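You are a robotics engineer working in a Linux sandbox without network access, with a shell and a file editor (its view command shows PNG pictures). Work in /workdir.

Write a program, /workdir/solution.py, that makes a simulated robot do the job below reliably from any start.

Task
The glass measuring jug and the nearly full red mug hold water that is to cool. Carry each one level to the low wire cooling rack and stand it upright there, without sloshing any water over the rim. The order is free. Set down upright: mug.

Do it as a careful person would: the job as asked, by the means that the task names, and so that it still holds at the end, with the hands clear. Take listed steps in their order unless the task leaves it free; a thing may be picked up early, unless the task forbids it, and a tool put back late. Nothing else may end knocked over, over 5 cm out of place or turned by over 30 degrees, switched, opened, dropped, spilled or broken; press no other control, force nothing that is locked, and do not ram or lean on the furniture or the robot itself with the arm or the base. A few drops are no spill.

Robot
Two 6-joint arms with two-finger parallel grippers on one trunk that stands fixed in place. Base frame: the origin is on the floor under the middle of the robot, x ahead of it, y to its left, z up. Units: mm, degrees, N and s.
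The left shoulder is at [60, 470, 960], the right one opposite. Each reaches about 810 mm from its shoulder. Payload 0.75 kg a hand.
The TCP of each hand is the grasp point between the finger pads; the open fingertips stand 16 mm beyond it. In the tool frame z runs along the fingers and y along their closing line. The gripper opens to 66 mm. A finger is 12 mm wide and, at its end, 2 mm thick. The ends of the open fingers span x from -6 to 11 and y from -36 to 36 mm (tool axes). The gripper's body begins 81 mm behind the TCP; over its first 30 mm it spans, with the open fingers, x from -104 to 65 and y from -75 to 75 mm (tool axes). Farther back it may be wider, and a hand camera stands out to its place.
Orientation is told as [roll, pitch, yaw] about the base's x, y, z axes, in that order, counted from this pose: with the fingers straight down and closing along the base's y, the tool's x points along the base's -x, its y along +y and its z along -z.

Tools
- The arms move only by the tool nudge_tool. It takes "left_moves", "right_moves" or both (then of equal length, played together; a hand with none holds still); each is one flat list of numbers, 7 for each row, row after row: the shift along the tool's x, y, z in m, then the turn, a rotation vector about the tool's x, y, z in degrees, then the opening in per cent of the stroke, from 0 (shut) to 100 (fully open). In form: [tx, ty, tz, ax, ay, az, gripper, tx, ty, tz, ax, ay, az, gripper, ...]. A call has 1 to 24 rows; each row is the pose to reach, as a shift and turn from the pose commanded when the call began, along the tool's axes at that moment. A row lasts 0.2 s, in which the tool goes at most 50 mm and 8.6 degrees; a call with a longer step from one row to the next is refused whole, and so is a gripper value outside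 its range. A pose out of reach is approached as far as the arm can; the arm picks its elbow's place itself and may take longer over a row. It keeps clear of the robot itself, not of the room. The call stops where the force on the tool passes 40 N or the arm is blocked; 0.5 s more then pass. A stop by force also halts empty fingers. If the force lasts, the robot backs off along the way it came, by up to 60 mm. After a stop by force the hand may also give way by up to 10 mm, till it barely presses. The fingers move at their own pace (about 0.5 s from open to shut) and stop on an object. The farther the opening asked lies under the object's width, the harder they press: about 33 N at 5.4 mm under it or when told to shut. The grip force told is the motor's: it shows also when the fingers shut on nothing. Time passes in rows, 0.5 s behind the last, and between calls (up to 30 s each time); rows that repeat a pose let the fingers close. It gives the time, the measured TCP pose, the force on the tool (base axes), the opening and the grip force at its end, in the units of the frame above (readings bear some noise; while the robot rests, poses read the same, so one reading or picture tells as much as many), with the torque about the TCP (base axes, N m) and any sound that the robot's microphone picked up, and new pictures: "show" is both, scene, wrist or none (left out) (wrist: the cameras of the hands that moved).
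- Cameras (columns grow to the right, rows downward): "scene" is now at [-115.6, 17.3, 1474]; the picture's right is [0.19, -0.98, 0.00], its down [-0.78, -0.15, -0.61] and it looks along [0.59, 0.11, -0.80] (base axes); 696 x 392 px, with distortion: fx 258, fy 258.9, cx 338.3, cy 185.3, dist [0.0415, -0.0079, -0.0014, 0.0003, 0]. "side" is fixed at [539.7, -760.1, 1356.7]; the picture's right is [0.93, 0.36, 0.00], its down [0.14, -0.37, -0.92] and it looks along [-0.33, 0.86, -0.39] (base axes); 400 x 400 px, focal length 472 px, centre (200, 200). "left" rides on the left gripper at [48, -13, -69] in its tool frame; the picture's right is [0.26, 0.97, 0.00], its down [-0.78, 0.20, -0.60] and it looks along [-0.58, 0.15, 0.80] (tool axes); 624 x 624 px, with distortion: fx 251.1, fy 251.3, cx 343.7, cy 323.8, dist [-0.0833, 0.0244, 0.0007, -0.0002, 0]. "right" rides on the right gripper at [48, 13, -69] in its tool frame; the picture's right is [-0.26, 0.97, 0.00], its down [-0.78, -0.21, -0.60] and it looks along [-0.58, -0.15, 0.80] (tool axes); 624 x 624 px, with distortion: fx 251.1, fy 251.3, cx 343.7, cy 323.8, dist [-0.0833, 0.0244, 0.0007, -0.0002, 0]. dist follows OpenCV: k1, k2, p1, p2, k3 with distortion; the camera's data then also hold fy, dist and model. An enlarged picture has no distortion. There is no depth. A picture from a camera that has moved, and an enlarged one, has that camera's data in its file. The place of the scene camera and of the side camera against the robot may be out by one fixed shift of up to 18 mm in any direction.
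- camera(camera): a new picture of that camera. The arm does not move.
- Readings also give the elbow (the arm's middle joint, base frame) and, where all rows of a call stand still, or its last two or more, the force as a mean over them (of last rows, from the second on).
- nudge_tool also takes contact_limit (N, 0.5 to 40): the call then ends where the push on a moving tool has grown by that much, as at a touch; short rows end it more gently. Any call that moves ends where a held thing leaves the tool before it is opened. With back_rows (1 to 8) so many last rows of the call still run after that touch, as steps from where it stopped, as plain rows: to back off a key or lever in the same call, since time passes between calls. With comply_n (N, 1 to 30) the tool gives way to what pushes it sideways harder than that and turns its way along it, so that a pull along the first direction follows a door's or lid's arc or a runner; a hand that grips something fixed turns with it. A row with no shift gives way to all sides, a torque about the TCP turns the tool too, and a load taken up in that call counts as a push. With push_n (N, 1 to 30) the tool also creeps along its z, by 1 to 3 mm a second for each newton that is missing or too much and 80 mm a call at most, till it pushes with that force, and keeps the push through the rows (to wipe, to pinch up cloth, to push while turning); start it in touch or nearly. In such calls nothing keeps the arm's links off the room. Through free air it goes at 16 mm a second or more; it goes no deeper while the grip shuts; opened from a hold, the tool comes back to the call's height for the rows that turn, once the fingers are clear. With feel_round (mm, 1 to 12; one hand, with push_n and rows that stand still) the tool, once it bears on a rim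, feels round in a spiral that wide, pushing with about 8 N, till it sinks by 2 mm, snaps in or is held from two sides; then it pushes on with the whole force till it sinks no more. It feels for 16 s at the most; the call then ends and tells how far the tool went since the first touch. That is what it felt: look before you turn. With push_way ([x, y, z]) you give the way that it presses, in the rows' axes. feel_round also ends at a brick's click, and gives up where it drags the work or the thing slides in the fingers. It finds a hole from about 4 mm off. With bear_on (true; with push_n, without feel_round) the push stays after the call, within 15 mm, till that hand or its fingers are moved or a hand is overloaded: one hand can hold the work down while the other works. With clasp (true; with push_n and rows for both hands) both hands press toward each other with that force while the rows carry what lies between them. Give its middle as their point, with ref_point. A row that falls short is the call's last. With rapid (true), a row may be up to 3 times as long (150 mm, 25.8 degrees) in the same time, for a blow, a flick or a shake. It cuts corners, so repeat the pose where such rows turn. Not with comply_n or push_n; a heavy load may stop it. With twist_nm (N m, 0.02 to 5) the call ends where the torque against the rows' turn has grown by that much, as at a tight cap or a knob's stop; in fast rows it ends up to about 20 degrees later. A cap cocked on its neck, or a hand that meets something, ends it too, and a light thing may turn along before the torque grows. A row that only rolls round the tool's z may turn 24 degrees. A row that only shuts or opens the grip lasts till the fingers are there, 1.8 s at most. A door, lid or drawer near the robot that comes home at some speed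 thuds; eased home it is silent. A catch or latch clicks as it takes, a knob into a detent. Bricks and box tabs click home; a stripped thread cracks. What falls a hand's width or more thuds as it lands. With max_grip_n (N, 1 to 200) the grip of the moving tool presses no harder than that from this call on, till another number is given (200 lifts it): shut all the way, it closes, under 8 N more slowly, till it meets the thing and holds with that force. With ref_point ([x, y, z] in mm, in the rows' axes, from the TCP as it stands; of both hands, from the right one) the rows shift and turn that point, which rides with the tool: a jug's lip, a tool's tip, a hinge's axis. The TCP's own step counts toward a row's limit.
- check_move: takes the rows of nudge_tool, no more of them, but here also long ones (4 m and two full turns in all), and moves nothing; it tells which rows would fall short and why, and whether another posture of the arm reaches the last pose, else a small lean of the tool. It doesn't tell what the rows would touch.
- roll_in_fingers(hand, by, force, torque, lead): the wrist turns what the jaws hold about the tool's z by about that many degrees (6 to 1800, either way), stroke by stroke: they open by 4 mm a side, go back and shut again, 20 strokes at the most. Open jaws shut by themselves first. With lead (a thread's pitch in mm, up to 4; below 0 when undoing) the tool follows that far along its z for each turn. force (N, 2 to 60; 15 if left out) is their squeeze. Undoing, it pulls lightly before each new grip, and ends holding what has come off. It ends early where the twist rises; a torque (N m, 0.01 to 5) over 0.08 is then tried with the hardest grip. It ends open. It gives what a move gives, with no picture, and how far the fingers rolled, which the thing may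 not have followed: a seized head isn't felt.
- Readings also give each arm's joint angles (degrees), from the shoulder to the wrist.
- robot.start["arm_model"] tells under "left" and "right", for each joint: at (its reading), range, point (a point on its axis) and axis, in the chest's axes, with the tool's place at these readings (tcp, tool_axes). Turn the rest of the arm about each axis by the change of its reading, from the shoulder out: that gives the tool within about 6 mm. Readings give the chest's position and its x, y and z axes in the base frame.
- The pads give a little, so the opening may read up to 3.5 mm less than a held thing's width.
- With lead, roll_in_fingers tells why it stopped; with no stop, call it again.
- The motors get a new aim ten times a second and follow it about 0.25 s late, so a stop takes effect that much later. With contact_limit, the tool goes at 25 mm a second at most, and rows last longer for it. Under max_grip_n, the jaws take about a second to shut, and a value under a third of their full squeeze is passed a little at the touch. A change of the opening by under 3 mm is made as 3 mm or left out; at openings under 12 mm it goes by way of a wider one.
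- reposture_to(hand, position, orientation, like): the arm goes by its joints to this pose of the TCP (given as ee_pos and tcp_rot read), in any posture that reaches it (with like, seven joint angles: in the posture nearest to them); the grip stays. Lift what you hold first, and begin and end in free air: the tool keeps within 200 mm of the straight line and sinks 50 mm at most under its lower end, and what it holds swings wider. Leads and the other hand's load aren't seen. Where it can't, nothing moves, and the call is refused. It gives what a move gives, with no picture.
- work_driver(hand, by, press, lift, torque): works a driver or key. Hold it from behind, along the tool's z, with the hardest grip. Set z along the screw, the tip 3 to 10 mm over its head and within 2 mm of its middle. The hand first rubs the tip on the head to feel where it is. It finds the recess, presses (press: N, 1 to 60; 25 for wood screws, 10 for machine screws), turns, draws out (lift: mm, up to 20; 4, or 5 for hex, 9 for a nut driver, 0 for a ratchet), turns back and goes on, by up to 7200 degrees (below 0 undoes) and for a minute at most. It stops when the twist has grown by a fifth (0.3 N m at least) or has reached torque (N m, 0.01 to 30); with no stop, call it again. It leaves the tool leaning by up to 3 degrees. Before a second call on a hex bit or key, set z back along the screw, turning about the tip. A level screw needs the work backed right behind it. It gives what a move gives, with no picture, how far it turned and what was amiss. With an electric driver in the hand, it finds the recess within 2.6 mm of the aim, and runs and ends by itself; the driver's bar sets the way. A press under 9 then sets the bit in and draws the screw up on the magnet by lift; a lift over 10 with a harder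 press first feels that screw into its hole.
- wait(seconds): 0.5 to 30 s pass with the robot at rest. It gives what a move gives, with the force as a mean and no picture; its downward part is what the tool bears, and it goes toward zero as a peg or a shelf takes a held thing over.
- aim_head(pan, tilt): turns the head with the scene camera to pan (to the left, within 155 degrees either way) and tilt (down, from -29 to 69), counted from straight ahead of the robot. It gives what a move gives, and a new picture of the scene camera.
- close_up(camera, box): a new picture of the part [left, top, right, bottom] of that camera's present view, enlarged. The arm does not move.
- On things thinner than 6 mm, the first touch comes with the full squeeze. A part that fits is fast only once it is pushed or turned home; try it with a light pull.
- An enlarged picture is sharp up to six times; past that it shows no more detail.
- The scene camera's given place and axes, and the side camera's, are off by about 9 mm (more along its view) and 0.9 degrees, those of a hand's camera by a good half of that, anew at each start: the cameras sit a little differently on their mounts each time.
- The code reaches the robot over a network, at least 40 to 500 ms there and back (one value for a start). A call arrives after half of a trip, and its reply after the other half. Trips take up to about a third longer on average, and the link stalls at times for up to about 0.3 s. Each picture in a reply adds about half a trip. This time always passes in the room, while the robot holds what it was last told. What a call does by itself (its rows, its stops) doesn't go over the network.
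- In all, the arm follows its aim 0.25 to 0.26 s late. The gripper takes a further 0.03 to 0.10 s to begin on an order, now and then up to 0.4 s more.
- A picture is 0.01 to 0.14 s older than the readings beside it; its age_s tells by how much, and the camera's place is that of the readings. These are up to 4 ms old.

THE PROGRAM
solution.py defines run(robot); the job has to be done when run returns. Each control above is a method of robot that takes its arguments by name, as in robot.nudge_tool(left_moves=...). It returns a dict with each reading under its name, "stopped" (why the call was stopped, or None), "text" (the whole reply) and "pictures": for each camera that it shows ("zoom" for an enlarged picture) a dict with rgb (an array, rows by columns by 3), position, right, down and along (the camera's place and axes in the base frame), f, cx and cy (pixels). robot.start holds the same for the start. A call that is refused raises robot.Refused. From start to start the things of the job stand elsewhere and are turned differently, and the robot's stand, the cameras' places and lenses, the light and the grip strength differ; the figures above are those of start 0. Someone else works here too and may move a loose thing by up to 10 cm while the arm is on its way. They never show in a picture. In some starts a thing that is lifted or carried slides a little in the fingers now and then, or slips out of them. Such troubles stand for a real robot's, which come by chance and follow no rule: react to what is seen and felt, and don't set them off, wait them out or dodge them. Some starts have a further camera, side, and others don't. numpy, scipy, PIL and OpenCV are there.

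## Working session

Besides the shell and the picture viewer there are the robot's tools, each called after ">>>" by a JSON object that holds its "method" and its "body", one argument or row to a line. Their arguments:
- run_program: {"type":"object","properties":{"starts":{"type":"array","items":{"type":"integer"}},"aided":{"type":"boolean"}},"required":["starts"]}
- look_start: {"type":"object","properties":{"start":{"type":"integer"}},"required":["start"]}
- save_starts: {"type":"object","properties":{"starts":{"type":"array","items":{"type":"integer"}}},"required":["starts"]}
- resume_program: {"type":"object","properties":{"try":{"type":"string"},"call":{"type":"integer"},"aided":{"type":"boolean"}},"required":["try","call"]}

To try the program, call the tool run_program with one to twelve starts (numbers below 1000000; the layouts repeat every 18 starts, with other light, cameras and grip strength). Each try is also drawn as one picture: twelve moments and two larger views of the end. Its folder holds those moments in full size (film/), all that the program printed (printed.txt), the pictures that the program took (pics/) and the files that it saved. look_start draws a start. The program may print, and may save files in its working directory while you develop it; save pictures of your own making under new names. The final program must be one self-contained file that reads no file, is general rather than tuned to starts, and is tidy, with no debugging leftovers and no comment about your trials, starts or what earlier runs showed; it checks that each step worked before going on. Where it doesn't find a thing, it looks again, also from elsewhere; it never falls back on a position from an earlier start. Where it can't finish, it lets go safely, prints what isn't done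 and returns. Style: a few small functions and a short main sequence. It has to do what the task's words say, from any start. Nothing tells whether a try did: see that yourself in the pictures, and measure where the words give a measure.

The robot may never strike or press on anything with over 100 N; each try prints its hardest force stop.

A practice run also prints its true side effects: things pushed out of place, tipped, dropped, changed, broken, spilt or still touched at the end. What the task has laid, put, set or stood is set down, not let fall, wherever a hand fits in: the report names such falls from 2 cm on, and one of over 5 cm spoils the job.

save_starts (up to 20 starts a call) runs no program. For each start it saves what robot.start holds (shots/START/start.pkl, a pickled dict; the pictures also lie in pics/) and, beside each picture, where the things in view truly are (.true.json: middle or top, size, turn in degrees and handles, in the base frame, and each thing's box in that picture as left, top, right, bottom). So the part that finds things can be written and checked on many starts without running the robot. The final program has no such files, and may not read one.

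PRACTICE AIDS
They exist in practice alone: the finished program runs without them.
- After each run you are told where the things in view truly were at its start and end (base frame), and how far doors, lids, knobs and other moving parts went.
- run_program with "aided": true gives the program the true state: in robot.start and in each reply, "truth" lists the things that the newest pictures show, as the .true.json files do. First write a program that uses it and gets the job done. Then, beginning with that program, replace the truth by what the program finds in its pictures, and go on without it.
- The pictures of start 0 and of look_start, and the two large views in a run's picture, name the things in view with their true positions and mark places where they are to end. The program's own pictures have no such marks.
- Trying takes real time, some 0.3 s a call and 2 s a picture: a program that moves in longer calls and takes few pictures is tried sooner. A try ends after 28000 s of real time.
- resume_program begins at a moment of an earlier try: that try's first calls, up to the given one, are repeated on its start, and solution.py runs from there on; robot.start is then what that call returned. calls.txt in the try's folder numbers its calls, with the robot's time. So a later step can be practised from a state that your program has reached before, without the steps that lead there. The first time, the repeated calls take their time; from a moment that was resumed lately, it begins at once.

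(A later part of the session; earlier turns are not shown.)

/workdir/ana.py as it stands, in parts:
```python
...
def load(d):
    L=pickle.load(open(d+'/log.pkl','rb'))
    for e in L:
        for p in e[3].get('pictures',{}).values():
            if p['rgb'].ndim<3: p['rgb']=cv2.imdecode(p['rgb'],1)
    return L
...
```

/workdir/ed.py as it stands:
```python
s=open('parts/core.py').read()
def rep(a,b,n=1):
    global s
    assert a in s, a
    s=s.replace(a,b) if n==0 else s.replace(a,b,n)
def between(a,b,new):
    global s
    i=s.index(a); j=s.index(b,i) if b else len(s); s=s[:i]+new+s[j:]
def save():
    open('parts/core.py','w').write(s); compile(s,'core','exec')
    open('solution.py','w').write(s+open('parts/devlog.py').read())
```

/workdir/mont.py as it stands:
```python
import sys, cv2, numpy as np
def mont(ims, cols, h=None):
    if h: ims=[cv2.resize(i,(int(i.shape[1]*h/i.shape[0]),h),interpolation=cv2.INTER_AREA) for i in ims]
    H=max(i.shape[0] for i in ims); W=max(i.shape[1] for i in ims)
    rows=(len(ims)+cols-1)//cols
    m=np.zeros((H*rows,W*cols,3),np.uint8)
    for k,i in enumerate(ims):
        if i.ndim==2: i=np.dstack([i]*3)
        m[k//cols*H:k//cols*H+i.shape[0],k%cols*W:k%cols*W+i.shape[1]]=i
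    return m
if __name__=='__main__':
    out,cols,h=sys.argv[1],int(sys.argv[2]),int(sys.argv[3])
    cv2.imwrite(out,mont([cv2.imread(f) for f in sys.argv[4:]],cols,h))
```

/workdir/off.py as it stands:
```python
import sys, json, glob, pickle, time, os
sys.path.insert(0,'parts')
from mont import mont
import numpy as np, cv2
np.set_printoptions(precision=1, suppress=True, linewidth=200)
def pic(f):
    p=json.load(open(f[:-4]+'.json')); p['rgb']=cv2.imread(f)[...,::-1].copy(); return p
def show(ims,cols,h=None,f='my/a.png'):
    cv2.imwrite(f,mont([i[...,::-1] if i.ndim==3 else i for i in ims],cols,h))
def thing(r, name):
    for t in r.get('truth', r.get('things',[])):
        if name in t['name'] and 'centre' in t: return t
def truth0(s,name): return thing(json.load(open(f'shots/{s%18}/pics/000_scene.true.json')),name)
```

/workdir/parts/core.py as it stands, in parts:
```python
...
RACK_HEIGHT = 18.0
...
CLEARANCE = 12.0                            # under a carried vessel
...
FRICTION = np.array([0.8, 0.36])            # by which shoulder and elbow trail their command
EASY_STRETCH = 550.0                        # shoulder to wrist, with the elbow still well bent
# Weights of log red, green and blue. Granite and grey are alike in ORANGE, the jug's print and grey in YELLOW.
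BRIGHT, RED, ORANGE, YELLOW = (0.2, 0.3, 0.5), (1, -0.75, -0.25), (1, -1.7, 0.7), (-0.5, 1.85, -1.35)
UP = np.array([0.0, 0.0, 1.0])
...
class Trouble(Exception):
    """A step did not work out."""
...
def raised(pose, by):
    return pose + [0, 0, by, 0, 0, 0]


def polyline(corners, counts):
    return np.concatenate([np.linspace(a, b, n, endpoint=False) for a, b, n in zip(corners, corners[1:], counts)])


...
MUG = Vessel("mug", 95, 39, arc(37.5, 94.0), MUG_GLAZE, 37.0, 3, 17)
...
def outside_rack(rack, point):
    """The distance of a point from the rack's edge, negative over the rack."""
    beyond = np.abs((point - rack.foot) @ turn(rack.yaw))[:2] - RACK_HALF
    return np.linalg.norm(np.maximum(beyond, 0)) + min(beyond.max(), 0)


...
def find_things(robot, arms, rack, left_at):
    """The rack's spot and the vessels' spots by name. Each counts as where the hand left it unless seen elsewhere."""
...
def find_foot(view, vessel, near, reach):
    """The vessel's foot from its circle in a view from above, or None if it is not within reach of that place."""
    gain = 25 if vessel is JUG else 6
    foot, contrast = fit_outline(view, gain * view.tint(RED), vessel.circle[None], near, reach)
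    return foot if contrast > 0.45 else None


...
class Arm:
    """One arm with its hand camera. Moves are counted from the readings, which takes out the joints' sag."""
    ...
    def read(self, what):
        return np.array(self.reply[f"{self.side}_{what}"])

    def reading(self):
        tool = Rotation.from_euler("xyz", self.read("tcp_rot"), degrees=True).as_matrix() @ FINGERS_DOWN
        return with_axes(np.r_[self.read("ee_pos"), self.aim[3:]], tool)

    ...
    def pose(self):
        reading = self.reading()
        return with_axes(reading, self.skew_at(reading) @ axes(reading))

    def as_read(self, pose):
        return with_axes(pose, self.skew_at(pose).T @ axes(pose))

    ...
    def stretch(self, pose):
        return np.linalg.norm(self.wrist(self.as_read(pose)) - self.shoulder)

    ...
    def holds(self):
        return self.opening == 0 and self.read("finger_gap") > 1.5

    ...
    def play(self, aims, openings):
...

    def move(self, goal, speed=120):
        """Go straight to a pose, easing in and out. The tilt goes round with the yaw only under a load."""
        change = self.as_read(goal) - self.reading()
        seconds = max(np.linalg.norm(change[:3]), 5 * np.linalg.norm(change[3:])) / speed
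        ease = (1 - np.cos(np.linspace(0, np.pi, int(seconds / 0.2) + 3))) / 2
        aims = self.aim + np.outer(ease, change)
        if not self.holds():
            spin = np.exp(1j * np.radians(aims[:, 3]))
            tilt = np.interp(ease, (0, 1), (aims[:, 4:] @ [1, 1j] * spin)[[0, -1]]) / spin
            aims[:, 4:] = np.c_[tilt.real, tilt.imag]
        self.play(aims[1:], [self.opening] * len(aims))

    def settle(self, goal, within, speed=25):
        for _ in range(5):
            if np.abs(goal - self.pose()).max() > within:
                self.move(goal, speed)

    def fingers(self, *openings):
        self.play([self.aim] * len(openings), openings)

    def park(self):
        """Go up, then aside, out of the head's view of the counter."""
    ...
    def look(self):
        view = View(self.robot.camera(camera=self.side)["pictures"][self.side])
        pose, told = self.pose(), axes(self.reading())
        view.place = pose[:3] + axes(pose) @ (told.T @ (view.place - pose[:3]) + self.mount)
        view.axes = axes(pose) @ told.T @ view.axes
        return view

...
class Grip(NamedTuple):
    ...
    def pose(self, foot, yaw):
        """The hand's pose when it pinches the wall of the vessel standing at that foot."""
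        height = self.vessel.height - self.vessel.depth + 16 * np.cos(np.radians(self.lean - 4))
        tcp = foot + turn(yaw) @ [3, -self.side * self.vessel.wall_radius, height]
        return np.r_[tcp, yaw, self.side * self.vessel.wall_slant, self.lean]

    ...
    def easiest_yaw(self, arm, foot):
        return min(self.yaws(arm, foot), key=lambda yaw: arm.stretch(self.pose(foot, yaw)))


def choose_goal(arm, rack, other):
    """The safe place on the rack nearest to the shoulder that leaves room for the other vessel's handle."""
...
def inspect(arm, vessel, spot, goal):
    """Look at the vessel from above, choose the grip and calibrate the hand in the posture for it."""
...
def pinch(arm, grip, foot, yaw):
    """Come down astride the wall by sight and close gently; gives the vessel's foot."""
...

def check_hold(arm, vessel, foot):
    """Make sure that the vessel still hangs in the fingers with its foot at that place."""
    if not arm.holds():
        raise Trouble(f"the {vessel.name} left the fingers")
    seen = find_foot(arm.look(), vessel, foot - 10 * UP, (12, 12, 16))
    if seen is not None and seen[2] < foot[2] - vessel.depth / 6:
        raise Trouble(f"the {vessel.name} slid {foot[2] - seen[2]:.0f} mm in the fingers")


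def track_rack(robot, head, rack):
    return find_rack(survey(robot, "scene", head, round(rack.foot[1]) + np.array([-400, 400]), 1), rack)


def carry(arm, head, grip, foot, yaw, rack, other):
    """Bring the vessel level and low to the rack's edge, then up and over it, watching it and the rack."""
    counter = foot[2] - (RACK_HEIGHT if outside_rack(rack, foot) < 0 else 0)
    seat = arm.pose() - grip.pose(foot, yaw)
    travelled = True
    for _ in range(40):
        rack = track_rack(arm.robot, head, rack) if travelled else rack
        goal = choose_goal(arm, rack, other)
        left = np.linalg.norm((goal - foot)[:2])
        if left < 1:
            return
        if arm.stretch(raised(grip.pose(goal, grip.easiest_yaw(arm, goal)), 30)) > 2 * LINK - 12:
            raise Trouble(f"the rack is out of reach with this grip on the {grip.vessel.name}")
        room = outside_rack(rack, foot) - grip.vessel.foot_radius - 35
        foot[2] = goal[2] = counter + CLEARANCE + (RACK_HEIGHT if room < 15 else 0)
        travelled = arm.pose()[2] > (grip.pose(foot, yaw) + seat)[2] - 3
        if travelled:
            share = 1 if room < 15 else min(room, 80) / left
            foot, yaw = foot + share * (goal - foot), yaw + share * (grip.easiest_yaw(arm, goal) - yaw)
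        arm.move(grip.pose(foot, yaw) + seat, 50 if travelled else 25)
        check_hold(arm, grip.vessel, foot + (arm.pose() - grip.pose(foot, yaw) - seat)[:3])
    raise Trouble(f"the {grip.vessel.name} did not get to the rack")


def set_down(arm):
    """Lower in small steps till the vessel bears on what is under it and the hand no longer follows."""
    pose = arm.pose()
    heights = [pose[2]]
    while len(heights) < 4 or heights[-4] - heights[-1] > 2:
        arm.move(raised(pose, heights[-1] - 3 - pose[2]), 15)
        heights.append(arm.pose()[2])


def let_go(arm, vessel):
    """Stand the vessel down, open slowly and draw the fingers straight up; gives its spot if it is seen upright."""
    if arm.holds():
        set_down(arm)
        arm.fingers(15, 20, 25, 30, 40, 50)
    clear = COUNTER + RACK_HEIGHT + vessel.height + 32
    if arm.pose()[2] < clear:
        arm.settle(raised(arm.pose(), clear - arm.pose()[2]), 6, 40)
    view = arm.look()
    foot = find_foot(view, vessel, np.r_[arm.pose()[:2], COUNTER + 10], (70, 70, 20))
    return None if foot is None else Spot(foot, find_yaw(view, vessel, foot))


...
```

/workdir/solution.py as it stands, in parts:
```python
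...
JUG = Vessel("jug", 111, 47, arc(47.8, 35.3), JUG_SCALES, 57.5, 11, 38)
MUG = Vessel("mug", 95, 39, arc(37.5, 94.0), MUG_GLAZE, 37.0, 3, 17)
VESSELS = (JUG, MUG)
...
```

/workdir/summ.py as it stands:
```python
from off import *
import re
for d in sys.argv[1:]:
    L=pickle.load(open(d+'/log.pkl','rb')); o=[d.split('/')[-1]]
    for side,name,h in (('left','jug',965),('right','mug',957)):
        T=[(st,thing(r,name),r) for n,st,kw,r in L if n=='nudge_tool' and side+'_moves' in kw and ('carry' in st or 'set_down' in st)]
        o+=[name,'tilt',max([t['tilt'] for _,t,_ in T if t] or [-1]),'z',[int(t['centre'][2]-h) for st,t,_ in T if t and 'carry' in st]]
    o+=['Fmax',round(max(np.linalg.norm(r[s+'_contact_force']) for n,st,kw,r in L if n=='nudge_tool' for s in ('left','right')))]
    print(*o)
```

```bash
cd /workdir && cat > lifts.py <<'E'
from off import *
for d in sys.argv[1:]:
    if not os.path.exists(d+'/log.pkl'): continue
    L=pickle.load(open(d+'/log.pkl','rb')); cur=None; out=[]
    for n,st,kw,r in L:
        if n!='nudge_tool': continue
        sd='left' if 'left_moves' in kw else 'right'; name='jug' if sd=='left' else 'mug'; t=thing(r,name)
        if 'pinch' in st and 'fingers' in st:
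            cur=dict(name=name,gap=r[sd+'_finger_gap'],F=r[sd+'_grasp_force'],z0=t and r[sd+'_ee_pos'][2]-t['centre'][2],s=[],t0=r['time'],t=0); out.append(cur)
        elif cur and ('carry' in st or 'set_down' in st):
            cur['t']=r['time']-cur['t0']
            if r['stopped']: cur['s'].append('OUT')
            elif t and cur['z0']:
                s=round(r[sd+'_ee_pos'][2]-t['centre'][2]-cur['z0'])
                if 'carry' in st or (cur['s'] and s>cur['s'][-1]+2): cur['s'].append(s)
    for c in out: print(d[5:],c['name'],'gap',c['gap'],'F',c['F'],f"{c['t']:.0f}s",*c['s'])
E
python3 lifts.py runs/01[0-3]_* | sort -k2,2 -s
```

```text
010_start0 jug gap 4.8 F 32.8 31s 1 0 1 1 1 0 2 3 4 4 4
010_start3 jug gap 3.8 F 31.2 42s 0 0 0 -1 -2 -2 -2 -1 -2 -3 -4
011_start0 jug gap 4.6 F 33.4 30s 1 0 0 0 3 4 3 1
011_start1 jug gap 4.9 F 23.1 28s 2 1 -1 -1 -1 0 2
011_start2 jug gap 4.6 F 33.3 18s 1 0 7 8
011_start2 jug gap 4.2 F 33.3 26s 0 1 -1 -2
011_start4 jug gap 5.1 F 32.6 36s 1 0 -1 0 0 0 -5 -5
011_start6 jug gap 5.0 F 32.7 30s 0 0 0 1 0 0
012_start10 jug gap 4.6 F 27.5 18s 0 -1 10 10
012_start10 jug gap 5.4 F 28.0 22s 1 1 0 1
012_start11 jug gap 5.0 F 22.1 28s 2 0 0 1 0 -3 -4
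012_start12 jug gap 4.9 F 24.5 22s 0 0 0 22
012_start12 jug gap 5.4 F 24.6 33s -1 -1 -1 0 0 2
012_start13 jug gap 5.0 F 31.9 29s 1 1 0 0 1 1
012_start14 jug gap 4.3 F 21.1 12s 1 0
012_start14 jug gap 5.0 F 21.7 37s 0 0 -1 -1 0 -1 -2
012_start14 jug gap 5.4 F 20.8 18s 0 0 -1
012_start16 jug gap 4.3 F 23.3 24s 2 1 1 1 0 0
012_start6 jug gap 4.7 F 33.3 31s 0 0 0 0 -1 0
012_start8 jug gap 4.8 F 19.9 34s 1 1 1 1 1 1 0 0 0
012_start9 jug gap 4.8 F 20.4 28s 1 1 1 1 4 5 4 12
013_start14 jug gap 4.3 F 21.2 29s 1 1 0 0 0 -1
013_start15 jug gap 4.4 F 22.0 24s 1 0 0 0 0 -1
013_start17 jug gap 4.3 F 19.5 30s 3 4 4 3 2
013_start5 jug gap 4.6 F 33.1 23s 1 2 1 1 1
013_start7 jug gap 5.3 F 24.1 26s 2 1 0 0 0 0 -1
013_start9 jug gap 5.8 F 20.8 12s 0 0 18
013_start9 jug gap 5.1 F 20.8 23s 0 1 0 -1 6 6
010_start0 mug gap 4.1 F 33.0 15s 1 11 11 12 12 12 12 OUT
010_start3 mug gap 5.2 F 31.0 37s 1 1 0 -1 -2 -4 -4 -6
011_start0 mug gap 3.9 F 32.5 30s 1 1 2 2 2 2 2 2 0
011_start1 mug gap 5.9 F 23.1 29s 1 1 1 1 1 1 1
011_start2 mug gap 4.2 F 32.8 36s 0 0 0 0 0 0
011_start4 mug gap 5.5 F 33.0 21s 0 0 4 4 6
012_start10 mug gap 5.3 F 28.2 10s 1 4 4 OUT
012_start10 mug gap 4.5 F 28.0 5s 1 OUT
012_start10 mug gap 3.8 F 28.2 22s 0 0 0 -1 2
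012_start11 mug gap 3.6 F 21.5 18s 1 1 0
012_start12 mug gap 4.1 F 24.1 26s 2 1 0 -1
012_start13 mug gap 4.6 F 31.8 21s 1 0 -1 -1 1
012_start14 mug gap 4.7 F 21.0 17s 2 4
012_start14 mug gap 5.4 F 21.4 9s 2
012_start14 mug gap 5.4 F 20.7 30s 2 2 2 2 1 2 4
012_start16 mug gap 5.8 F 23.4 15s 1 5
012_start16 mug gap 5.8 F 22.8 28s 1 2 2 3 3 3 3 6
012_start17 mug gap 4.3 F 20.3 28s 3 4 4 2 3 4
012_start5 mug gap 5.3 F 32.9 25s 1 1 1 1 2 1 1 3
012_start6 mug gap 5.3 F 33.2 25s 1 1 1 0 0 0
012_start7 mug gap 5.0 F 24.1 33s 1 2 2 2 1 1 -1
012_start8 mug gap 4.8 F 20.1 30s 1 1 0 0 1 1 -1
013_start14 mug gap 5.0 F 20.8 5s 0 OUT
013_start14 mug gap 4.3 F 21.1 31s 1 0 1 1 2
013_start14 mug gap 5.8 F 21.3 4s OUT
013_start14 mug gap 5.0 F 20.9 4s OUT
013_start14 mug gap 4.3 F 21.0 16s 0 0 0 1 1 OUT
013_start14 mug gap 4.3 F 20.2 16s 0 0
013_start15 mug gap 5.1 F 21.6 22s 2 1 1 1 1 1
013_start17 mug gap 3.6 F 19.9 27s 2 1 0 2 2
013_start5 mug gap 5.1 F 33.4 26s 0 0 0 0 0 2 2
013_start7 mug gap 5.3 F 24.1 29s 1 0 1 0 0
013_start9 mug gap 4.8 F 20.6 21s 1 1 0 1 5
```

```bash
cd /workdir && ls runs/013_start14/pics | grep right.png | tr '\n' ' '; grep -n "camera" runs/013_start14/calls.txt | grep right | cut -c1-60 | tr '\n' ';'
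```

```text
000_right.png 070_right.png 074_right.png 077_right.png 079_right.png 080_right.png 083_right.png 085_right.png 089_right.png 092_right.png 096_right.png 106_right.png 110_right.png 112_right.png 114_right.png 115_right.png 118_right.png 120_right.png 123_right.png 127_right.png 129_right.png 131_right.png 134_right.png 138_right.png 154_right.png 164_right.png 167_right.png 170_right.png 172_right.png 173_right.png 175_right.png 177_right.png 183_right.png 187_right.png 197_right.png 200_right.png 202_right.png 205_right.png 206_right.png 208_right.png 210_right.png 213_right.png 218_right.png 227_right.png 230_right.png 232_right.png 234_right.png 235_right.png 238_right.png 240_right.png 246_right.png 249_right.png 252_right.png 254_right.png 257_right.png 259_right.png 262_right.png 272_right.png 275_right.png 277_right.png 279_right.png 280_right.png 283_right.png 285_right.png 288_right.png 291_right.png 293_right.png 304_right.png 
```

```bash
cd /workdir && python3 - <<'E'
from off import *
ims=[]
for n in ('089','092','123','127','183','213','246','249'):
    p=pic(f'runs/013_start14/pics/{n}_right.png'); im=cv2.resize(p['rgb'][170:470,200:500],None,fx=1.6,fy=1.6,interpolation=cv2.INTER_CUBIC); cv2.putText(im,n,(5,25),0,0.8,(255,255,0),2); ims.append(im)
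show(ims,4)
E
```

```text
(no output)
```

View /workdir/my/a.png

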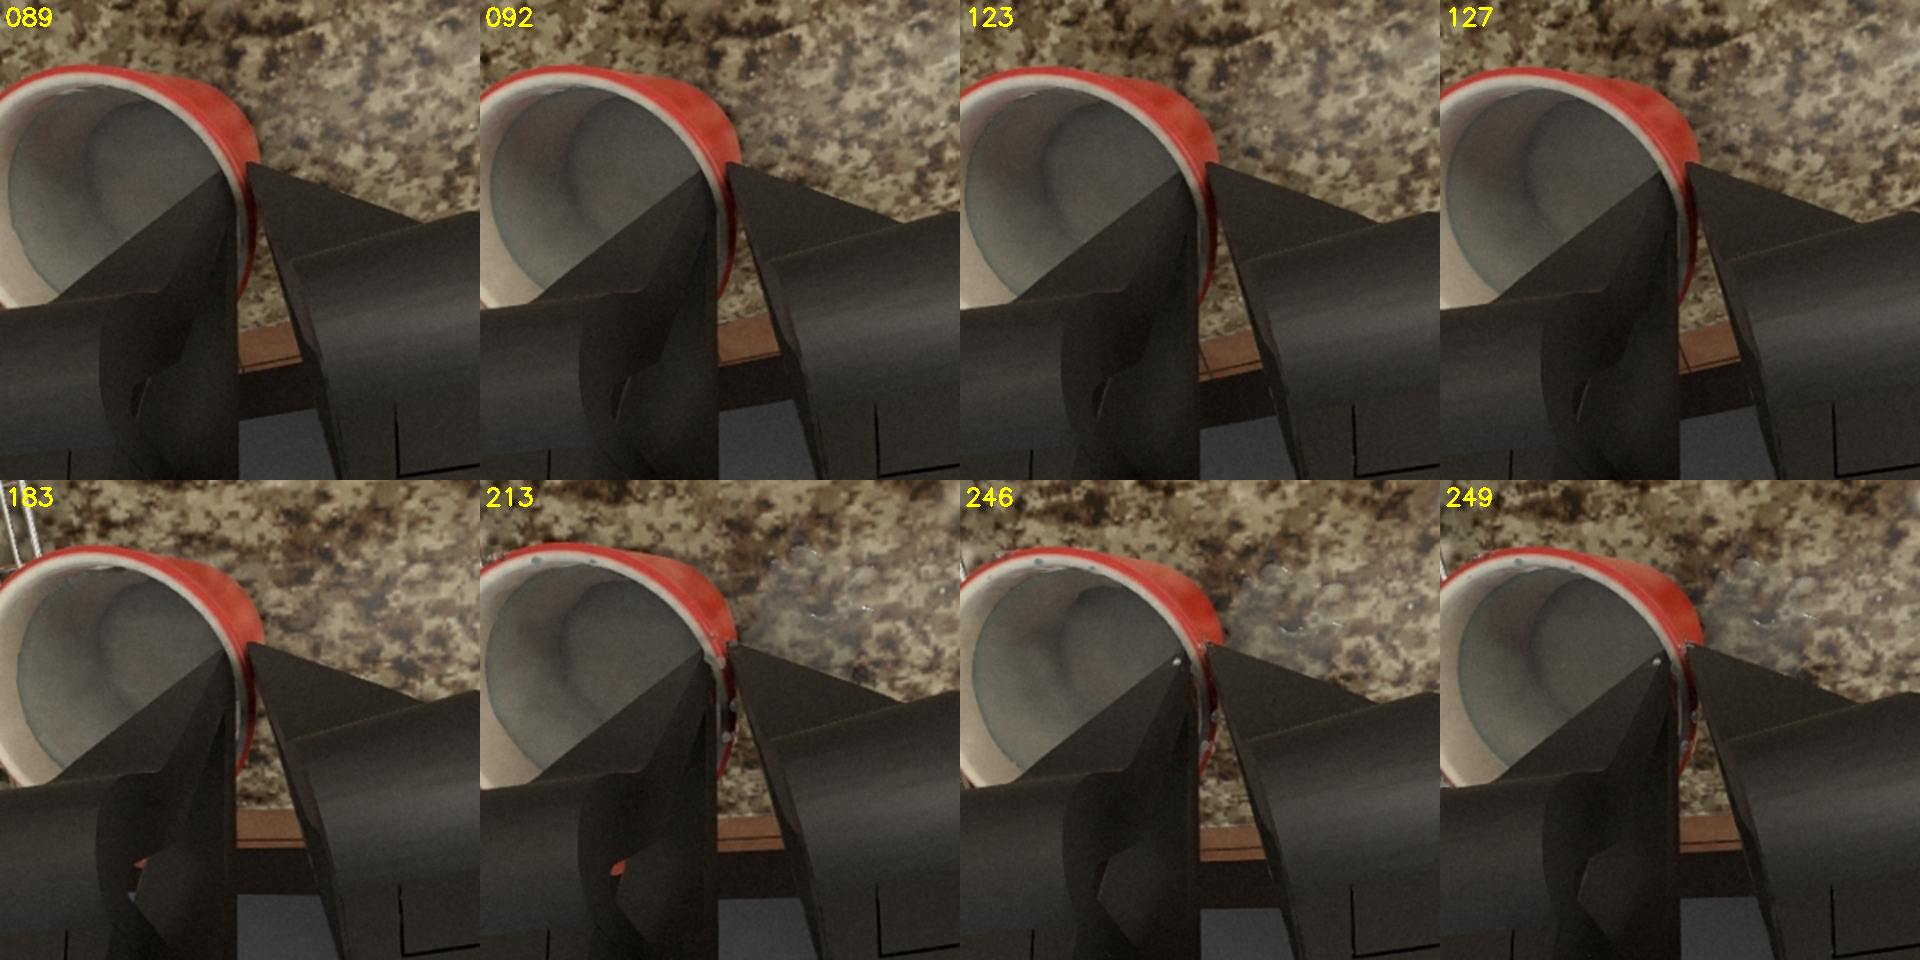

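```bash
cd /workdir && sed -i 's/MUG_GLAZE, 37.0, 3, 17)/MUG_GLAZE, 37.0, 3, 34)/' solution.py && grep -n "^MUG = " solution.py
```

```text
96:MUG = Vessel("mug", 95, 39, arc(37.5, 94.0), MUG_GLAZE, 37.0, 3, 34)
```

>>> {"method": "run_program", "body": {
  "starts": [14,10,0,9,16,12],
  "aided": true
}}

```text
start 14: the program ran to its end; ended at 171 s after 98 calls; force stops 0; side effects: none; picture: runs/014_start14/film.png
truly, at the start (base frame, mm): glass measuring jug middle [437.0, 417.0, 965.0], turned 34.0 degrees; cooling rack top [450.0, 50.0, 928.0], turned -90.0 degrees; mug middle [388.0, -315.0, 957.0], turned -174.0 degrees; cooling rack middle [450.0, 50.0, 919.0], turned -90.0 degrees
truly, at the end (base frame, mm): glass measuring jug middle [374.0, 163.0, 983.0], turned 39.0 degrees; cooling rack top [450.0, 54.0, 928.0], turned -90.0 degrees; mug middle [380.0, -40.0, 975.0], turned -172.0 degrees
truly, parts that move: stand mixer whisk turns from 0 (shut) to 360 (open) degrees: 0 at the start, 0 to 0 on the way, 0 at the end; stand mixer speed dial turns from 0 (shut) to 180 (open) degrees: 0 at the start, 0 to 0 on the way, 0 at the end; near left burner knob turns from 0 (shut) to 200 (open) degrees: 0 at the start, 0 to 0 on the way, 0 at the end
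transfer: the mug slid 10 mm in the fingers

start 10: the program ran to its end; ended at 146 s after 102 calls; force stops 0; side effects: none; picture: runs/014_start10/film.png
truly, at the start (base frame, mm): glass measuring jug middle [446.0, 437.0, 965.0], turned 74.0 degrees; cooling rack top [400.0, 50.0, 928.0], turned -90.0 degrees; mug middle [490.0, -307.0, 957.0], turned -84.0 degrees; cooling rack middle [400.0, 50.0, 919.0], turned -90.0 degrees
truly, at the end (base frame, mm): glass measuring jug middle [354.0, 141.0, 983.0], turned 59.0 degrees; cooling rack top [400.0, 50.0, 928.0], turned -90.0 degrees; mug middle [367.0, -74.0, 975.0], turned -79.0 degrees; clear bowl cover middle [710.0, 591.0, 1142.0], turned -90.0 degrees; near left burner knob middle [621.0, -619.0, 926.0], turned to 0.0 degrees (shut 0.0, open 200.0); stand mixer whisk middle [710.0, 597.0, 1314.0], turned to 0.0 degrees (shut 0.0, open 360.0); steel mixer bowl middle [719.0, 566.0, 1029.0], turned -71.0 degrees; milk pan middle [710.0, -415.0, 973.0], turned 45.0 degrees
truly, parts that move: near left burner knob turns from 0 (shut) to 200 (open) degrees: 0 at the start, 0 to 0 on the way, 0 at the end; stand mixer whisk turns from 0 (shut) to 360 (open) degrees: 0 at the start, 0 to 0 on the way, 0 at the end; stand mixer speed dial turns from 0 (shut) to 180 (open) degrees: 0 at the start, 0 to 0 on the way, 0 at the end; stand mixer head turns from 0 (shut) to 58 (open) degrees: 58 at the start, 58 to 58 on the way, 58 at the end; near right burner knob turns from 0 (shut) to 200 (open) degrees: 0 at the start, 0 to 0 on the way, 0 at the end

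start 0: the program ran to its end; ended at 151 s after 109 calls; force stops 0; side effects: none; picture: runs/014_start0/film.png
truly, at the start (base frame, mm): glass measuring jug middle [439.0, 465.0, 965.0], turned 78.0 degrees; cooling rack top [429.0, 82.0, 928.0], turned -94.0 degrees; mug middle [408.0, -295.0, 957.0], turned 147.0 degrees; cooling rack middle [429.0, 82.0, 919.0], turned -94.0 degrees
truly, at the end (base frame, mm): glass measuring jug middle [390.0, 179.0, 983.0], turned 68.0 degrees; cooling rack top [429.0, 82.0, 928.0], turned -94.0 degrees; mug middle [367.0, -10.0, 975.0], turned 165.0 degrees; near left burner knob middle [671.0, -569.0, 926.0], turned to 0.0 degrees (shut 0.0, open 200.0)
truly, parts that move: near left burner knob turns from 0 (shut) to 200 (open) degrees: 0 at the start, 0 to 0 on the way, 0 at the end; stand mixer whisk turns from 0 (shut) to 360 (open) degrees: 0 at the start, 0 to 0 on the way, 0 at the end; stand mixer speed dial turns from 0 (shut) to 180 (open) degrees: 0 at the start, 0 to 0 on the way, 0 at the end; near right burner knob turns from 0 (shut) to 200 (open) degrees: 0 at the start, 0 to 0 on the way, 0 at the end

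start 9: the program ran to its end; ended at 161 s after 105 calls; force stops 0; side effects: none; picture: runs/014_start9/film.png
truly, at the start (base frame, mm): glass measuring jug middle [432.0, 469.0, 965.0], turned 163.0 degrees; cooling rack top [445.0, 116.0, 928.0], turned 97.0 degrees; mug middle [521.0, -227.0, 957.0], turned -16.0 degrees; cooling rack middle [445.0, 116.0, 919.0], turned 97.0 degrees
truly, at the end (base frame, mm): glass measuring jug middle [394.0, 179.0, 983.0], turned 86.0 degrees; cooling rack top [445.0, 116.0, 928.0], turned 97.0 degrees; mug middle [433.0, -6.0, 975.0], turned 13.0 degrees
truly, parts that move: near left burner knob turns from 0 (shut) to 200 (open) degrees: 0 at the start, 0 to 0 on the way, 0 at the end; stand mixer whisk turns from 0 (shut) to 360 (open) degrees: 0 at the start, 0 to 0 on the way, 0 at the end

start 16: the program ran to its end; ended at 397 s after 230 calls; force stops 0; side effects: none; picture: runs/014_start16/film.png
truly, at the start (base frame, mm): glass measuring jug middle [350.0, 535.0, 965.0], turned -78.0 degrees; cooling rack top [400.0, 140.0, 928.0], turned 73.0 degrees; mug middle [308.0, -159.0, 957.0], turned 175.0 degrees; cooling rack middle [400.0, 140.0, 919.0], turned 73.0 degrees; near left burner knob middle [621.0, -569.0, 926.0], turned to 0.0 degrees (shut 0.0, open 200.0); milk pan middle [710.0, -365.0, 973.0], turned 45.0 degrees
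truly, at the end (base frame, mm): glass measuring jug middle [414.0, 290.0, 983.0], turned -85.0 degrees; cooling rack top [400.0, 140.0, 928.0], turned 73.0 degrees; mug middle [280.0, -185.0, 957.0], turned -158.0 degrees; near left burner knob middle [621.0, -569.0, 926.0], turned to 0.0 degrees (shut 0.0, open 200.0); clear bowl cover middle [710.0, 641.0, 1142.0], turned -90.0 degrees; stand mixer whisk middle [710.0, 647.0, 1314.0], turned to 0.0 degrees (shut 0.0, open 360.0); steel mixer bowl middle [718.0, 616.0, 1029.0], turned -71.0 degrees
truly, parts that move: near left burner knob turns from 0 (shut) to 200 (open) degrees: 0 at the start, 0 to 0 on the way, 0 at the end; stand mixer whisk turns from 0 (shut) to 360 (open) degrees: 0 at the start, 0 to 0 on the way, 0 at the end
transfer: the fingers did not close on the mug's wall
transfer: the fingers did not close on the mug's wall
transfer: the fingers did not close on the mug's wall
transfer: the fingers did not close on the mug's wall
transfer: the fingers did not close on the mug's wall
transfer: the fingers did not close on the mug's wall
Not done: the mug is not seen standing on the rack.

start 12: the program ran to its end; ended at 321 s after 166 calls; force stops 0; side effects: none; picture: runs/014_start12/film.png
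truly, at the start (base frame, mm): glass measuring jug middle [398.0, 459.0, 965.0], turned -13.0 degrees; cooling rack top [397.0, -25.0, 928.0], turned 85.0 degrees; mug middle [363.0, -299.0, 957.0], turned 9.0 degrees; cooling rack middle [397.0, -25.0, 919.0], turned 85.0 degrees
truly, at the end (base frame, mm): glass measuring jug middle [368.0, 86.0, 983.0], turned -118.0 degrees; cooling rack top [397.0, -25.0, 928.0], turned 85.0 degrees; mug middle [348.0, -125.0, 975.0], turned 6.0 degrees; clear bowl cover middle [710.0, 541.0, 1142.0], turned -90.0 degrees; near left burner knob middle [621.0, -669.0, 926.0], turned to 0.0 degrees (shut 0.0, open 200.0); stand mixer speed dial middle [655.0, 762.0, 1080.0], turned to 0.0 degrees (shut 0.0, open 180.0); stand mixer whisk middle [710.0, 547.0, 1314.0], turned to 0.0 degrees (shut 0.0, open 360.0); milk pan middle [710.0, -465.0, 973.0], turned 45.0 degrees; steel mixer bowl middle [719.0, 516.0, 1029.0], turned -71.0 degrees
truly, parts that move: stand mixer speed dial turns from 0 (shut) to 180 (open) degrees: 0 at the start, 0 to 0 on the way, 0 at the end; stand mixer whisk turns from 0 (shut) to 360 (open) degrees: 0 at the start, 0 to 0 on the way, 0 at the end; near left burner knob turns from 0 (shut) to 200 (open) degrees: 0 at the start, 0 to 0 on the way, 0 at the end
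transfer: the jug slid 17 mm in the fingers
transfer: the jug slid 14 mm in the fingers
transfer: the jug slid 16 mm in the fingers
```

```bash
cd /workdir && python3 lifts.py runs/014_* | sort -k2,2 -s; python3 summ.py runs/014_*
```

```text
014_start0 jug gap 4.4 F 33.2 26s 0 0 0 -1 0 -1
014_start10 jug gap 4.9 F 27.9 26s 1 1 0 1 0 1
014_start12 jug gap 4.4 F 24.0 15s 1 1 16
014_start12 jug gap 5.3 F 23.7 15s 0 0 15
014_start12 jug gap 4.9 F 24.0 25s -1 -1 2 1 20
014_start14 jug gap 4.3 F 20.8 27s 0 1 0 1 5
014_start16 jug gap 3.6 F 22.8 21s 2 1 0 0 1
014_start9 jug gap 4.8 F 21.1 27s 1 0 0 0 1 6 7
014_start0 mug gap 6.1 F 33.5 23s 2 2 5 6 6 5 8
014_start10 mug gap 6.1 F 28.0 26s 0 0 0 -1 -2
014_start12 mug gap 5.1 F 23.8 24s 0 -1 1
014_start14 mug gap 6.1 F 21.0 24s 2 2 2 2 2 12
014_start16 mug gap 11.8 F 22.6 4s
014_start16 mug gap 9.6 F 22.6 4s
014_start16 mug gap 9.6 F 22.6 4s
014_start16 mug gap 10.1 F 21.3 4s
014_start16 mug gap 9.6 F 22.8 4s
014_start16 mug gap 9.8 F 22.6 4s
014_start9 mug gap 8.0 F 20.9 24s 0 1 0 0 1 1
014_start0 jug tilt 5 z [7, 12, 15, 15, 32, 35] mug tilt 7 z [6, 9, 12, 6, 21, 27, 24] Fmax 28
014_start10 jug tilt 4 z [9, 10, 15, 13, 30, 31] mug tilt 5 z [8, 10, 10, 30, 40] Fmax 23
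014_start12 jug tilt 2 z [5, 10, 0, 5, 13, 1, 4, 12, 13, 26, 18] mug tilt 2 z [28, 33, 30] Fmax 22
014_start14 jug tilt 4 z [9, 11, 15, 30, 32] mug tilt 4 z [6, 11, 14, 11, 30, 19] Fmax 24
014_start16 jug tilt 3 z [8, 13, 15, 32, 29] mug tilt 13 z [] Fmax 26
014_start9 jug tilt 3 z [7, 13, 16, 15, 30, 24, 24] mug tilt 8 z [6, 9, 11, 25, 29, 32] Fmax 28
```

```bash
cd /workdir && cat > parts/test_depth.py <<'E'

def run(robot):
    arms, rack = [Arm(robot, "left"), Arm(robot, "right")], None
    for arm in arms: arm.park()
    rack, spots = find_things(robot, arms, None, dict(jug=None, mug=None))
    arm = arms[1]
    grip, foot, yaw = inspect(arm, MUG, spots['mug'], choose_goal(arm, rack, None))
    for depth in (17, 14, 11, 9, 7, 5):
        g = grip._replace(vessel=MUG._replace(depth=depth))
        arm.fingers(100)
        foot = pinch(arm, g, foot, yaw)
        t0 = robot.truth['mug']['centre'][2]; z0 = arm.pose()[2]; gap = arm.read('finger_gap')
        o = []
        try:
            for dz in (12, 3, 0, 0):
                arm.move(raised(arm.pose(), dz), 25)
                t = robot.truth['mug']; o += [(round(t['centre'][2]-957), round(arm.pose()[2]-z0-t['centre'][2]+t0), t['tilt'], float(arm.read('finger_gap')))]
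        except Trouble as e:
            o += ['OUT']
        print('lean', g.lean, 'depth', depth, 'real', round(depth-(z0-g.pose(foot,yaw)[2]),1), 'F', arm.read('grasp_force'), 'gap', gap, o)
        foot = let_go(arm, MUG).foot
        if 'OUT' in o: break
E
cat parts/core.py parts/test_depth.py parts/devlog.py > solution.py
```

```text
(no output)
```

>>> {"method": "run_program", "body": {
  "starts": [8,15,17],
  "aided": true
}}

```text
start 8: the program ran to its end; ended at 194 s after 141 calls; force stops 0; side effects: none; picture: runs/015_start8/film.png
truly, at the start (base frame, mm): glass measuring jug middle [517.0, 370.0, 965.0], turned 90.0 degrees; cooling rack top [435.0, 34.0, 928.0], turned -77.0 degrees; mug middle [511.0, -264.0, 957.0], turned -92.0 degrees; cooling rack middle [435.0, 34.0, 919.0], turned -77.0 degrees
truly, at the end (base frame, mm): glass measuring jug middle [517.0, 370.0, 965.0], turned 90.0 degrees; cooling rack top [435.0, 34.0, 928.0], turned -77.0 degrees; mug middle [491.0, -242.0, 957.0], turned -64.0 degrees; cooling rack middle [435.0, 34.0, 919.0], turned -77.0 degrees; milk pan middle [760.0, -415.0, 973.0], turned 45.0 degrees; oblong cake pan middle [835.0, -118.0, 953.0], turned -87.0 degrees
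truly, parts that move: near left burner knob turns from 0 (shut) to 200 (open) degrees: 0 at the start, 0 to 0 on the way, 0 at the end
lean 16 depth 17 real 18.4 F 20.1 gap 4.3 [(6, 3, 3, 4.6), (9, 3, 3, 4.6), (10, 3, 3, 4.6), (11, 2, 3, 4.6)]
lean 16 depth 14 real 14.4 F 19.4 gap 5.0 [(5, 4, 5, 5.5), (6, 5, 5, 5.5), (8, 4, 5, 5.5), (8, 4, 5, 5.5)]
lean 16 depth 11 real 11.7 F 19.6 gap 5.5 [(4, 7, 8, 6.2), (4, 7, 9, 6.2), (4, 8, 9, 6.2), (5, 7, 9, 6.2)]
lean 16 depth 9 real 11.7 F 19.7 gap 4.6 [(4, 8, 10, 5.3), (6, 9, 10, 5.3), (7, 8, 10, 5.3), (8, 8, 10, 5.3)]
lean 16 depth 7 real 5.4 F 20.0 gap 3.6 [(3, 7, 8, 3.8), (4, 10, 13, 4.1), (5, 9, 13, 4.1), (5, 10, 13, 4.1)]
lean 16 depth 5 real 3.5 F 14.4 gap 3.6 ['OUT']

start 15: the program ran to its end; ended at 199 s after 159 calls; force stops 0; side effects: none; picture: runs/015_start15/film.png
truly, at the start (base frame, mm): glass measuring jug middle [457.0, 381.0, 965.0], turned -123.0 degrees; cooling rack top [450.0, 50.0, 928.0], turned -90.0 degrees; mug middle [417.0, -279.0, 957.0], turned -69.0 degrees; cooling rack middle [450.0, 50.0, 919.0], turned -90.0 degrees
truly, at the end (base frame, mm): glass measuring jug middle [457.0, 381.0, 965.0], turned -123.0 degrees; cooling rack top [450.0, 50.0, 928.0], turned -90.0 degrees; mug middle [419.0, -245.0, 957.0], turned -34.0 degrees; cooling rack middle [450.0, 50.0, 919.0], turned -90.0 degrees; milk pan middle [760.0, -415.0, 973.0], turned 45.0 degrees
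truly, parts that move: near left burner knob turns from 0 (shut) to 200 (open) degrees: 0 at the start, 0 to 0 on the way, 0 at the end
lean 20 depth 17 real 18.9 F 21.9 gap 4.1 [(6, 2, 1, 4.1), (9, 1, 1, 4.1), (9, 2, 1, 4.1), (10, 1, 1, 4.1)]
lean 20 depth 14 real 16.3 F 21.7 gap 4.8 [(3, 5, 6, 5.1), (4, 6, 6, 5.1), (5, 5, 6, 5.1), (5, 6, 6, 5.1)]
lean 20 depth 11 real 12.1 F 21.8 gap 5.4 [(2, 5, 5, 5.8), (2, 8, 7, 6.1), (3, 8, 8, 6.1), (3, 8, 9, 6.1)]
lean 20 depth 9 real 11.2 F 21.6 gap 5.1 [(2, 5, 5, 5.4), (2, 8, 8, 5.8), (2, 8, 9, 5.8), (3, 8, 9, 5.8)]
lean 20 depth 7 real 8.2 F 22.0 gap 3.7 [(2, 8, 8, 4.1), (3, 9, 10, 4.4), (3, 10, 11, 4.4), (3, 10, 11, 4.4)]
lean 20 depth 5 real 10.3 F 22.0 gap 3.7 [(3, 8, 8, 4.4), (3, 9, 9, 4.8), (3, 10, 10, 4.8), (3, 10, 10, 4.8)]

start 17: the program ran to its end; ended at 238 s after 154 calls; force stops 0; side effects: none; picture: runs/015_start17/film.png
truly, at the start (base frame, mm): glass measuring jug middle [550.0, 345.0, 965.0], turned -111.0 degrees; cooling rack top [468.0, -15.0, 928.0], turned -92.0 degrees; mug middle [455.0, -329.0, 957.0], turned 27.0 degrees; cooling rack middle [468.0, -15.0, 919.0], turned -92.0 degrees
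truly, at the end (base frame, mm): glass measuring jug middle [550.0, 345.0, 965.0], turned -111.0 degrees; cooling rack top [468.0, -15.0, 928.0], turned -92.0 degrees; mug middle [438.0, -320.0, 957.0], turned 32.0 degrees; cooling rack middle [468.0, -15.0, 919.0], turned -92.0 degrees; milk pan middle [810.0, -515.0, 973.0], turned 45.0 degrees
lean 8 depth 17 real 15.9 F 20.6 gap 4.0 [(6, 1, 1, 4.0), (9, 1, 1, 4.0), (9, 1, 1, 4.0), (10, 1, 1, 4.0)]
lean 8 depth 14 real 15.9 F 20.0 gap 4.0 [(4, 3, 3, 4.3), (7, 3, 3, 4.3), (8, 3, 3, 4.3), (9, 2, 3, 4.3)]
lean 8 depth 11 real 14.3 F 20.5 gap 4.3 [(6, 3, 5, 4.6), (7, 4, 5, 4.6), (8, 3, 5, 4.6), (8, 4, 5, 4.6)]
lean 8 depth 9 real 7.8 F 20.3 gap 4.6 [(4, 6, 8, 5.0), (4, 8, 11, 5.0), (4, 8, 11, 5.0), (5, 8, 12, 5.0)]
lean 8 depth 7 real 7.4 F 19.4 gap 4.0 [(3, 5, 7, 4.0), (4, 7, 10, 4.0), (4, 7, 10, 4.3), (4, 8, 11, 4.3)]
lean 8 depth 5 real 7.5 F 20.0 gap 3.6 [(3, 4, 7, 4.0), (4, 7, 10, 4.0), (4, 8, 11, 4.0), (4, 9, 12, 4.0)]
```

```bash
cd /workdir && python3 - <<'E'
from ed import *
between("    def move(self, goal","    def settle(",'''    def move(self, goal, speed=120):
        """Go to a pose, easing in and out. A load gains its height early; an empty hand spins about its length."""
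        change = self.as_read(goal) - self.reading()
        seconds = max(np.linalg.norm(change[:3]), 5 * np.linalg.norm(change[3:])) / speed
        rows = np.arange(int(seconds / 0.2) + 3)
        ease = eased(rows / rows[-1])
        aims = self.aim + np.outer(ease, change)
        if self.holds():
            aims[:, 2] = self.aim[2] + change[2] * np.maximum(ease, eased(rows / 4))
        else:
            spin = np.exp(1j * np.radians(aims[:, 3]))
            tilt = np.interp(ease, (0, 1), (aims[:, 4:] @ [1, 1j] * spin)[[0, -1]]) / spin
            aims[:, 4:] = np.c_[tilt.real, tilt.imag]
        self.play(aims[1:], [self.opening] * rows[-1])

''')
rep('''def polyline(''','''def eased(share):
    return (1 - np.cos(np.pi * np.minimum(share, 1))) / 2


def polyline(''')
rep("contrast > 0.45","contrast > 0.5")
between("def check_hold(","def track_rack(",'''def check_hold(arm, vessel, foot):
    """How far the held vessel has sunk in the fingers, if its foot would else be at that place."""
    if not arm.holds():
        raise Trouble(f"the {vessel.name} left the fingers")
    seen = find_foot(arm.look(), vessel, foot - 10 * UP, (12, 12, 16))
    sunk = 0 if seen is None else max(0, foot[2] - seen[2])
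    if sunk > 0.3 * vessel.depth:
        raise Trouble(f"the {vessel.name} slid {sunk:.0f} mm in the fingers")
    return sunk


''')
between("def carry(","def let_go(",'''def carry(arm, head, grip, foot, yaw, rack, other):
    """Bring the vessel level and low to the rack's edge, then up and over it, watching it and the rack."""
    rack_top = foot[2] + (RACK_HEIGHT if outside_rack(rack, foot) > 0 else 0)
    seat = arm.pose() - grip.pose(foot, yaw)
    foot = foot + CLEARANCE * UP
    arm.settle(grip.pose(foot, yaw) + seat, 4)
    for _ in range(20):
        rack = track_rack(arm.robot, head, rack)
        goal = np.r_[choose_goal(arm, rack, other)[:2], rack_top + CLEARANCE]
        last_yaw, left = grip.easiest_yaw(arm, goal), np.linalg.norm(goal - foot)
        if left < 1:
            return
        if arm.stretch(grip.pose(goal, last_yaw)) > FULL_STRETCH:
            raise Trouble(f"the rack is out of reach with this grip on the {grip.vessel.name}")
        sunk = check_hold(arm, grip.vessel, foot + (arm.pose() - grip.pose(foot, yaw) - seat)[:3])
        room = outside_rack(rack, foot) - grip.vessel.foot_radius - 35
        if room < 15:
            foot, yaw = goal, last_yaw
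        else:
            share = min(room, 80) / left
            foot, yaw = foot + share * (goal - foot) * [1, 1, 0], yaw + share * (last_yaw - yaw)
        arm.move(raised(grip.pose(foot, yaw) + seat, sunk), 60)
    raise Trouble(f"the {grip.vessel.name} did not get to the rack")


def set_down(arm):
    """Lower in small steps till the vessel bears on what is under it and the hand no longer follows, then ease off."""
    pose = arm.pose()
    heights = [pose[2]]
    while len(heights) < 4 or heights[-4] - heights[-1] > 2:
        arm.move(raised(pose, heights[-1] - 3 - pose[2]), 15)
        heights.append(arm.pose()[2])
    arm.move(raised(arm.pose(), 1))


''')
rep('''EASY_STRETCH = 550.0                        # shoulder to wrist, with the elbow still well bent
''','''EASY_STRETCH, FULL_STRETCH = 550.0, 585.0   # shoulder to wrist, with the elbow well bent and nearly straight
''')
save()
E
```

```text
(no output)
```

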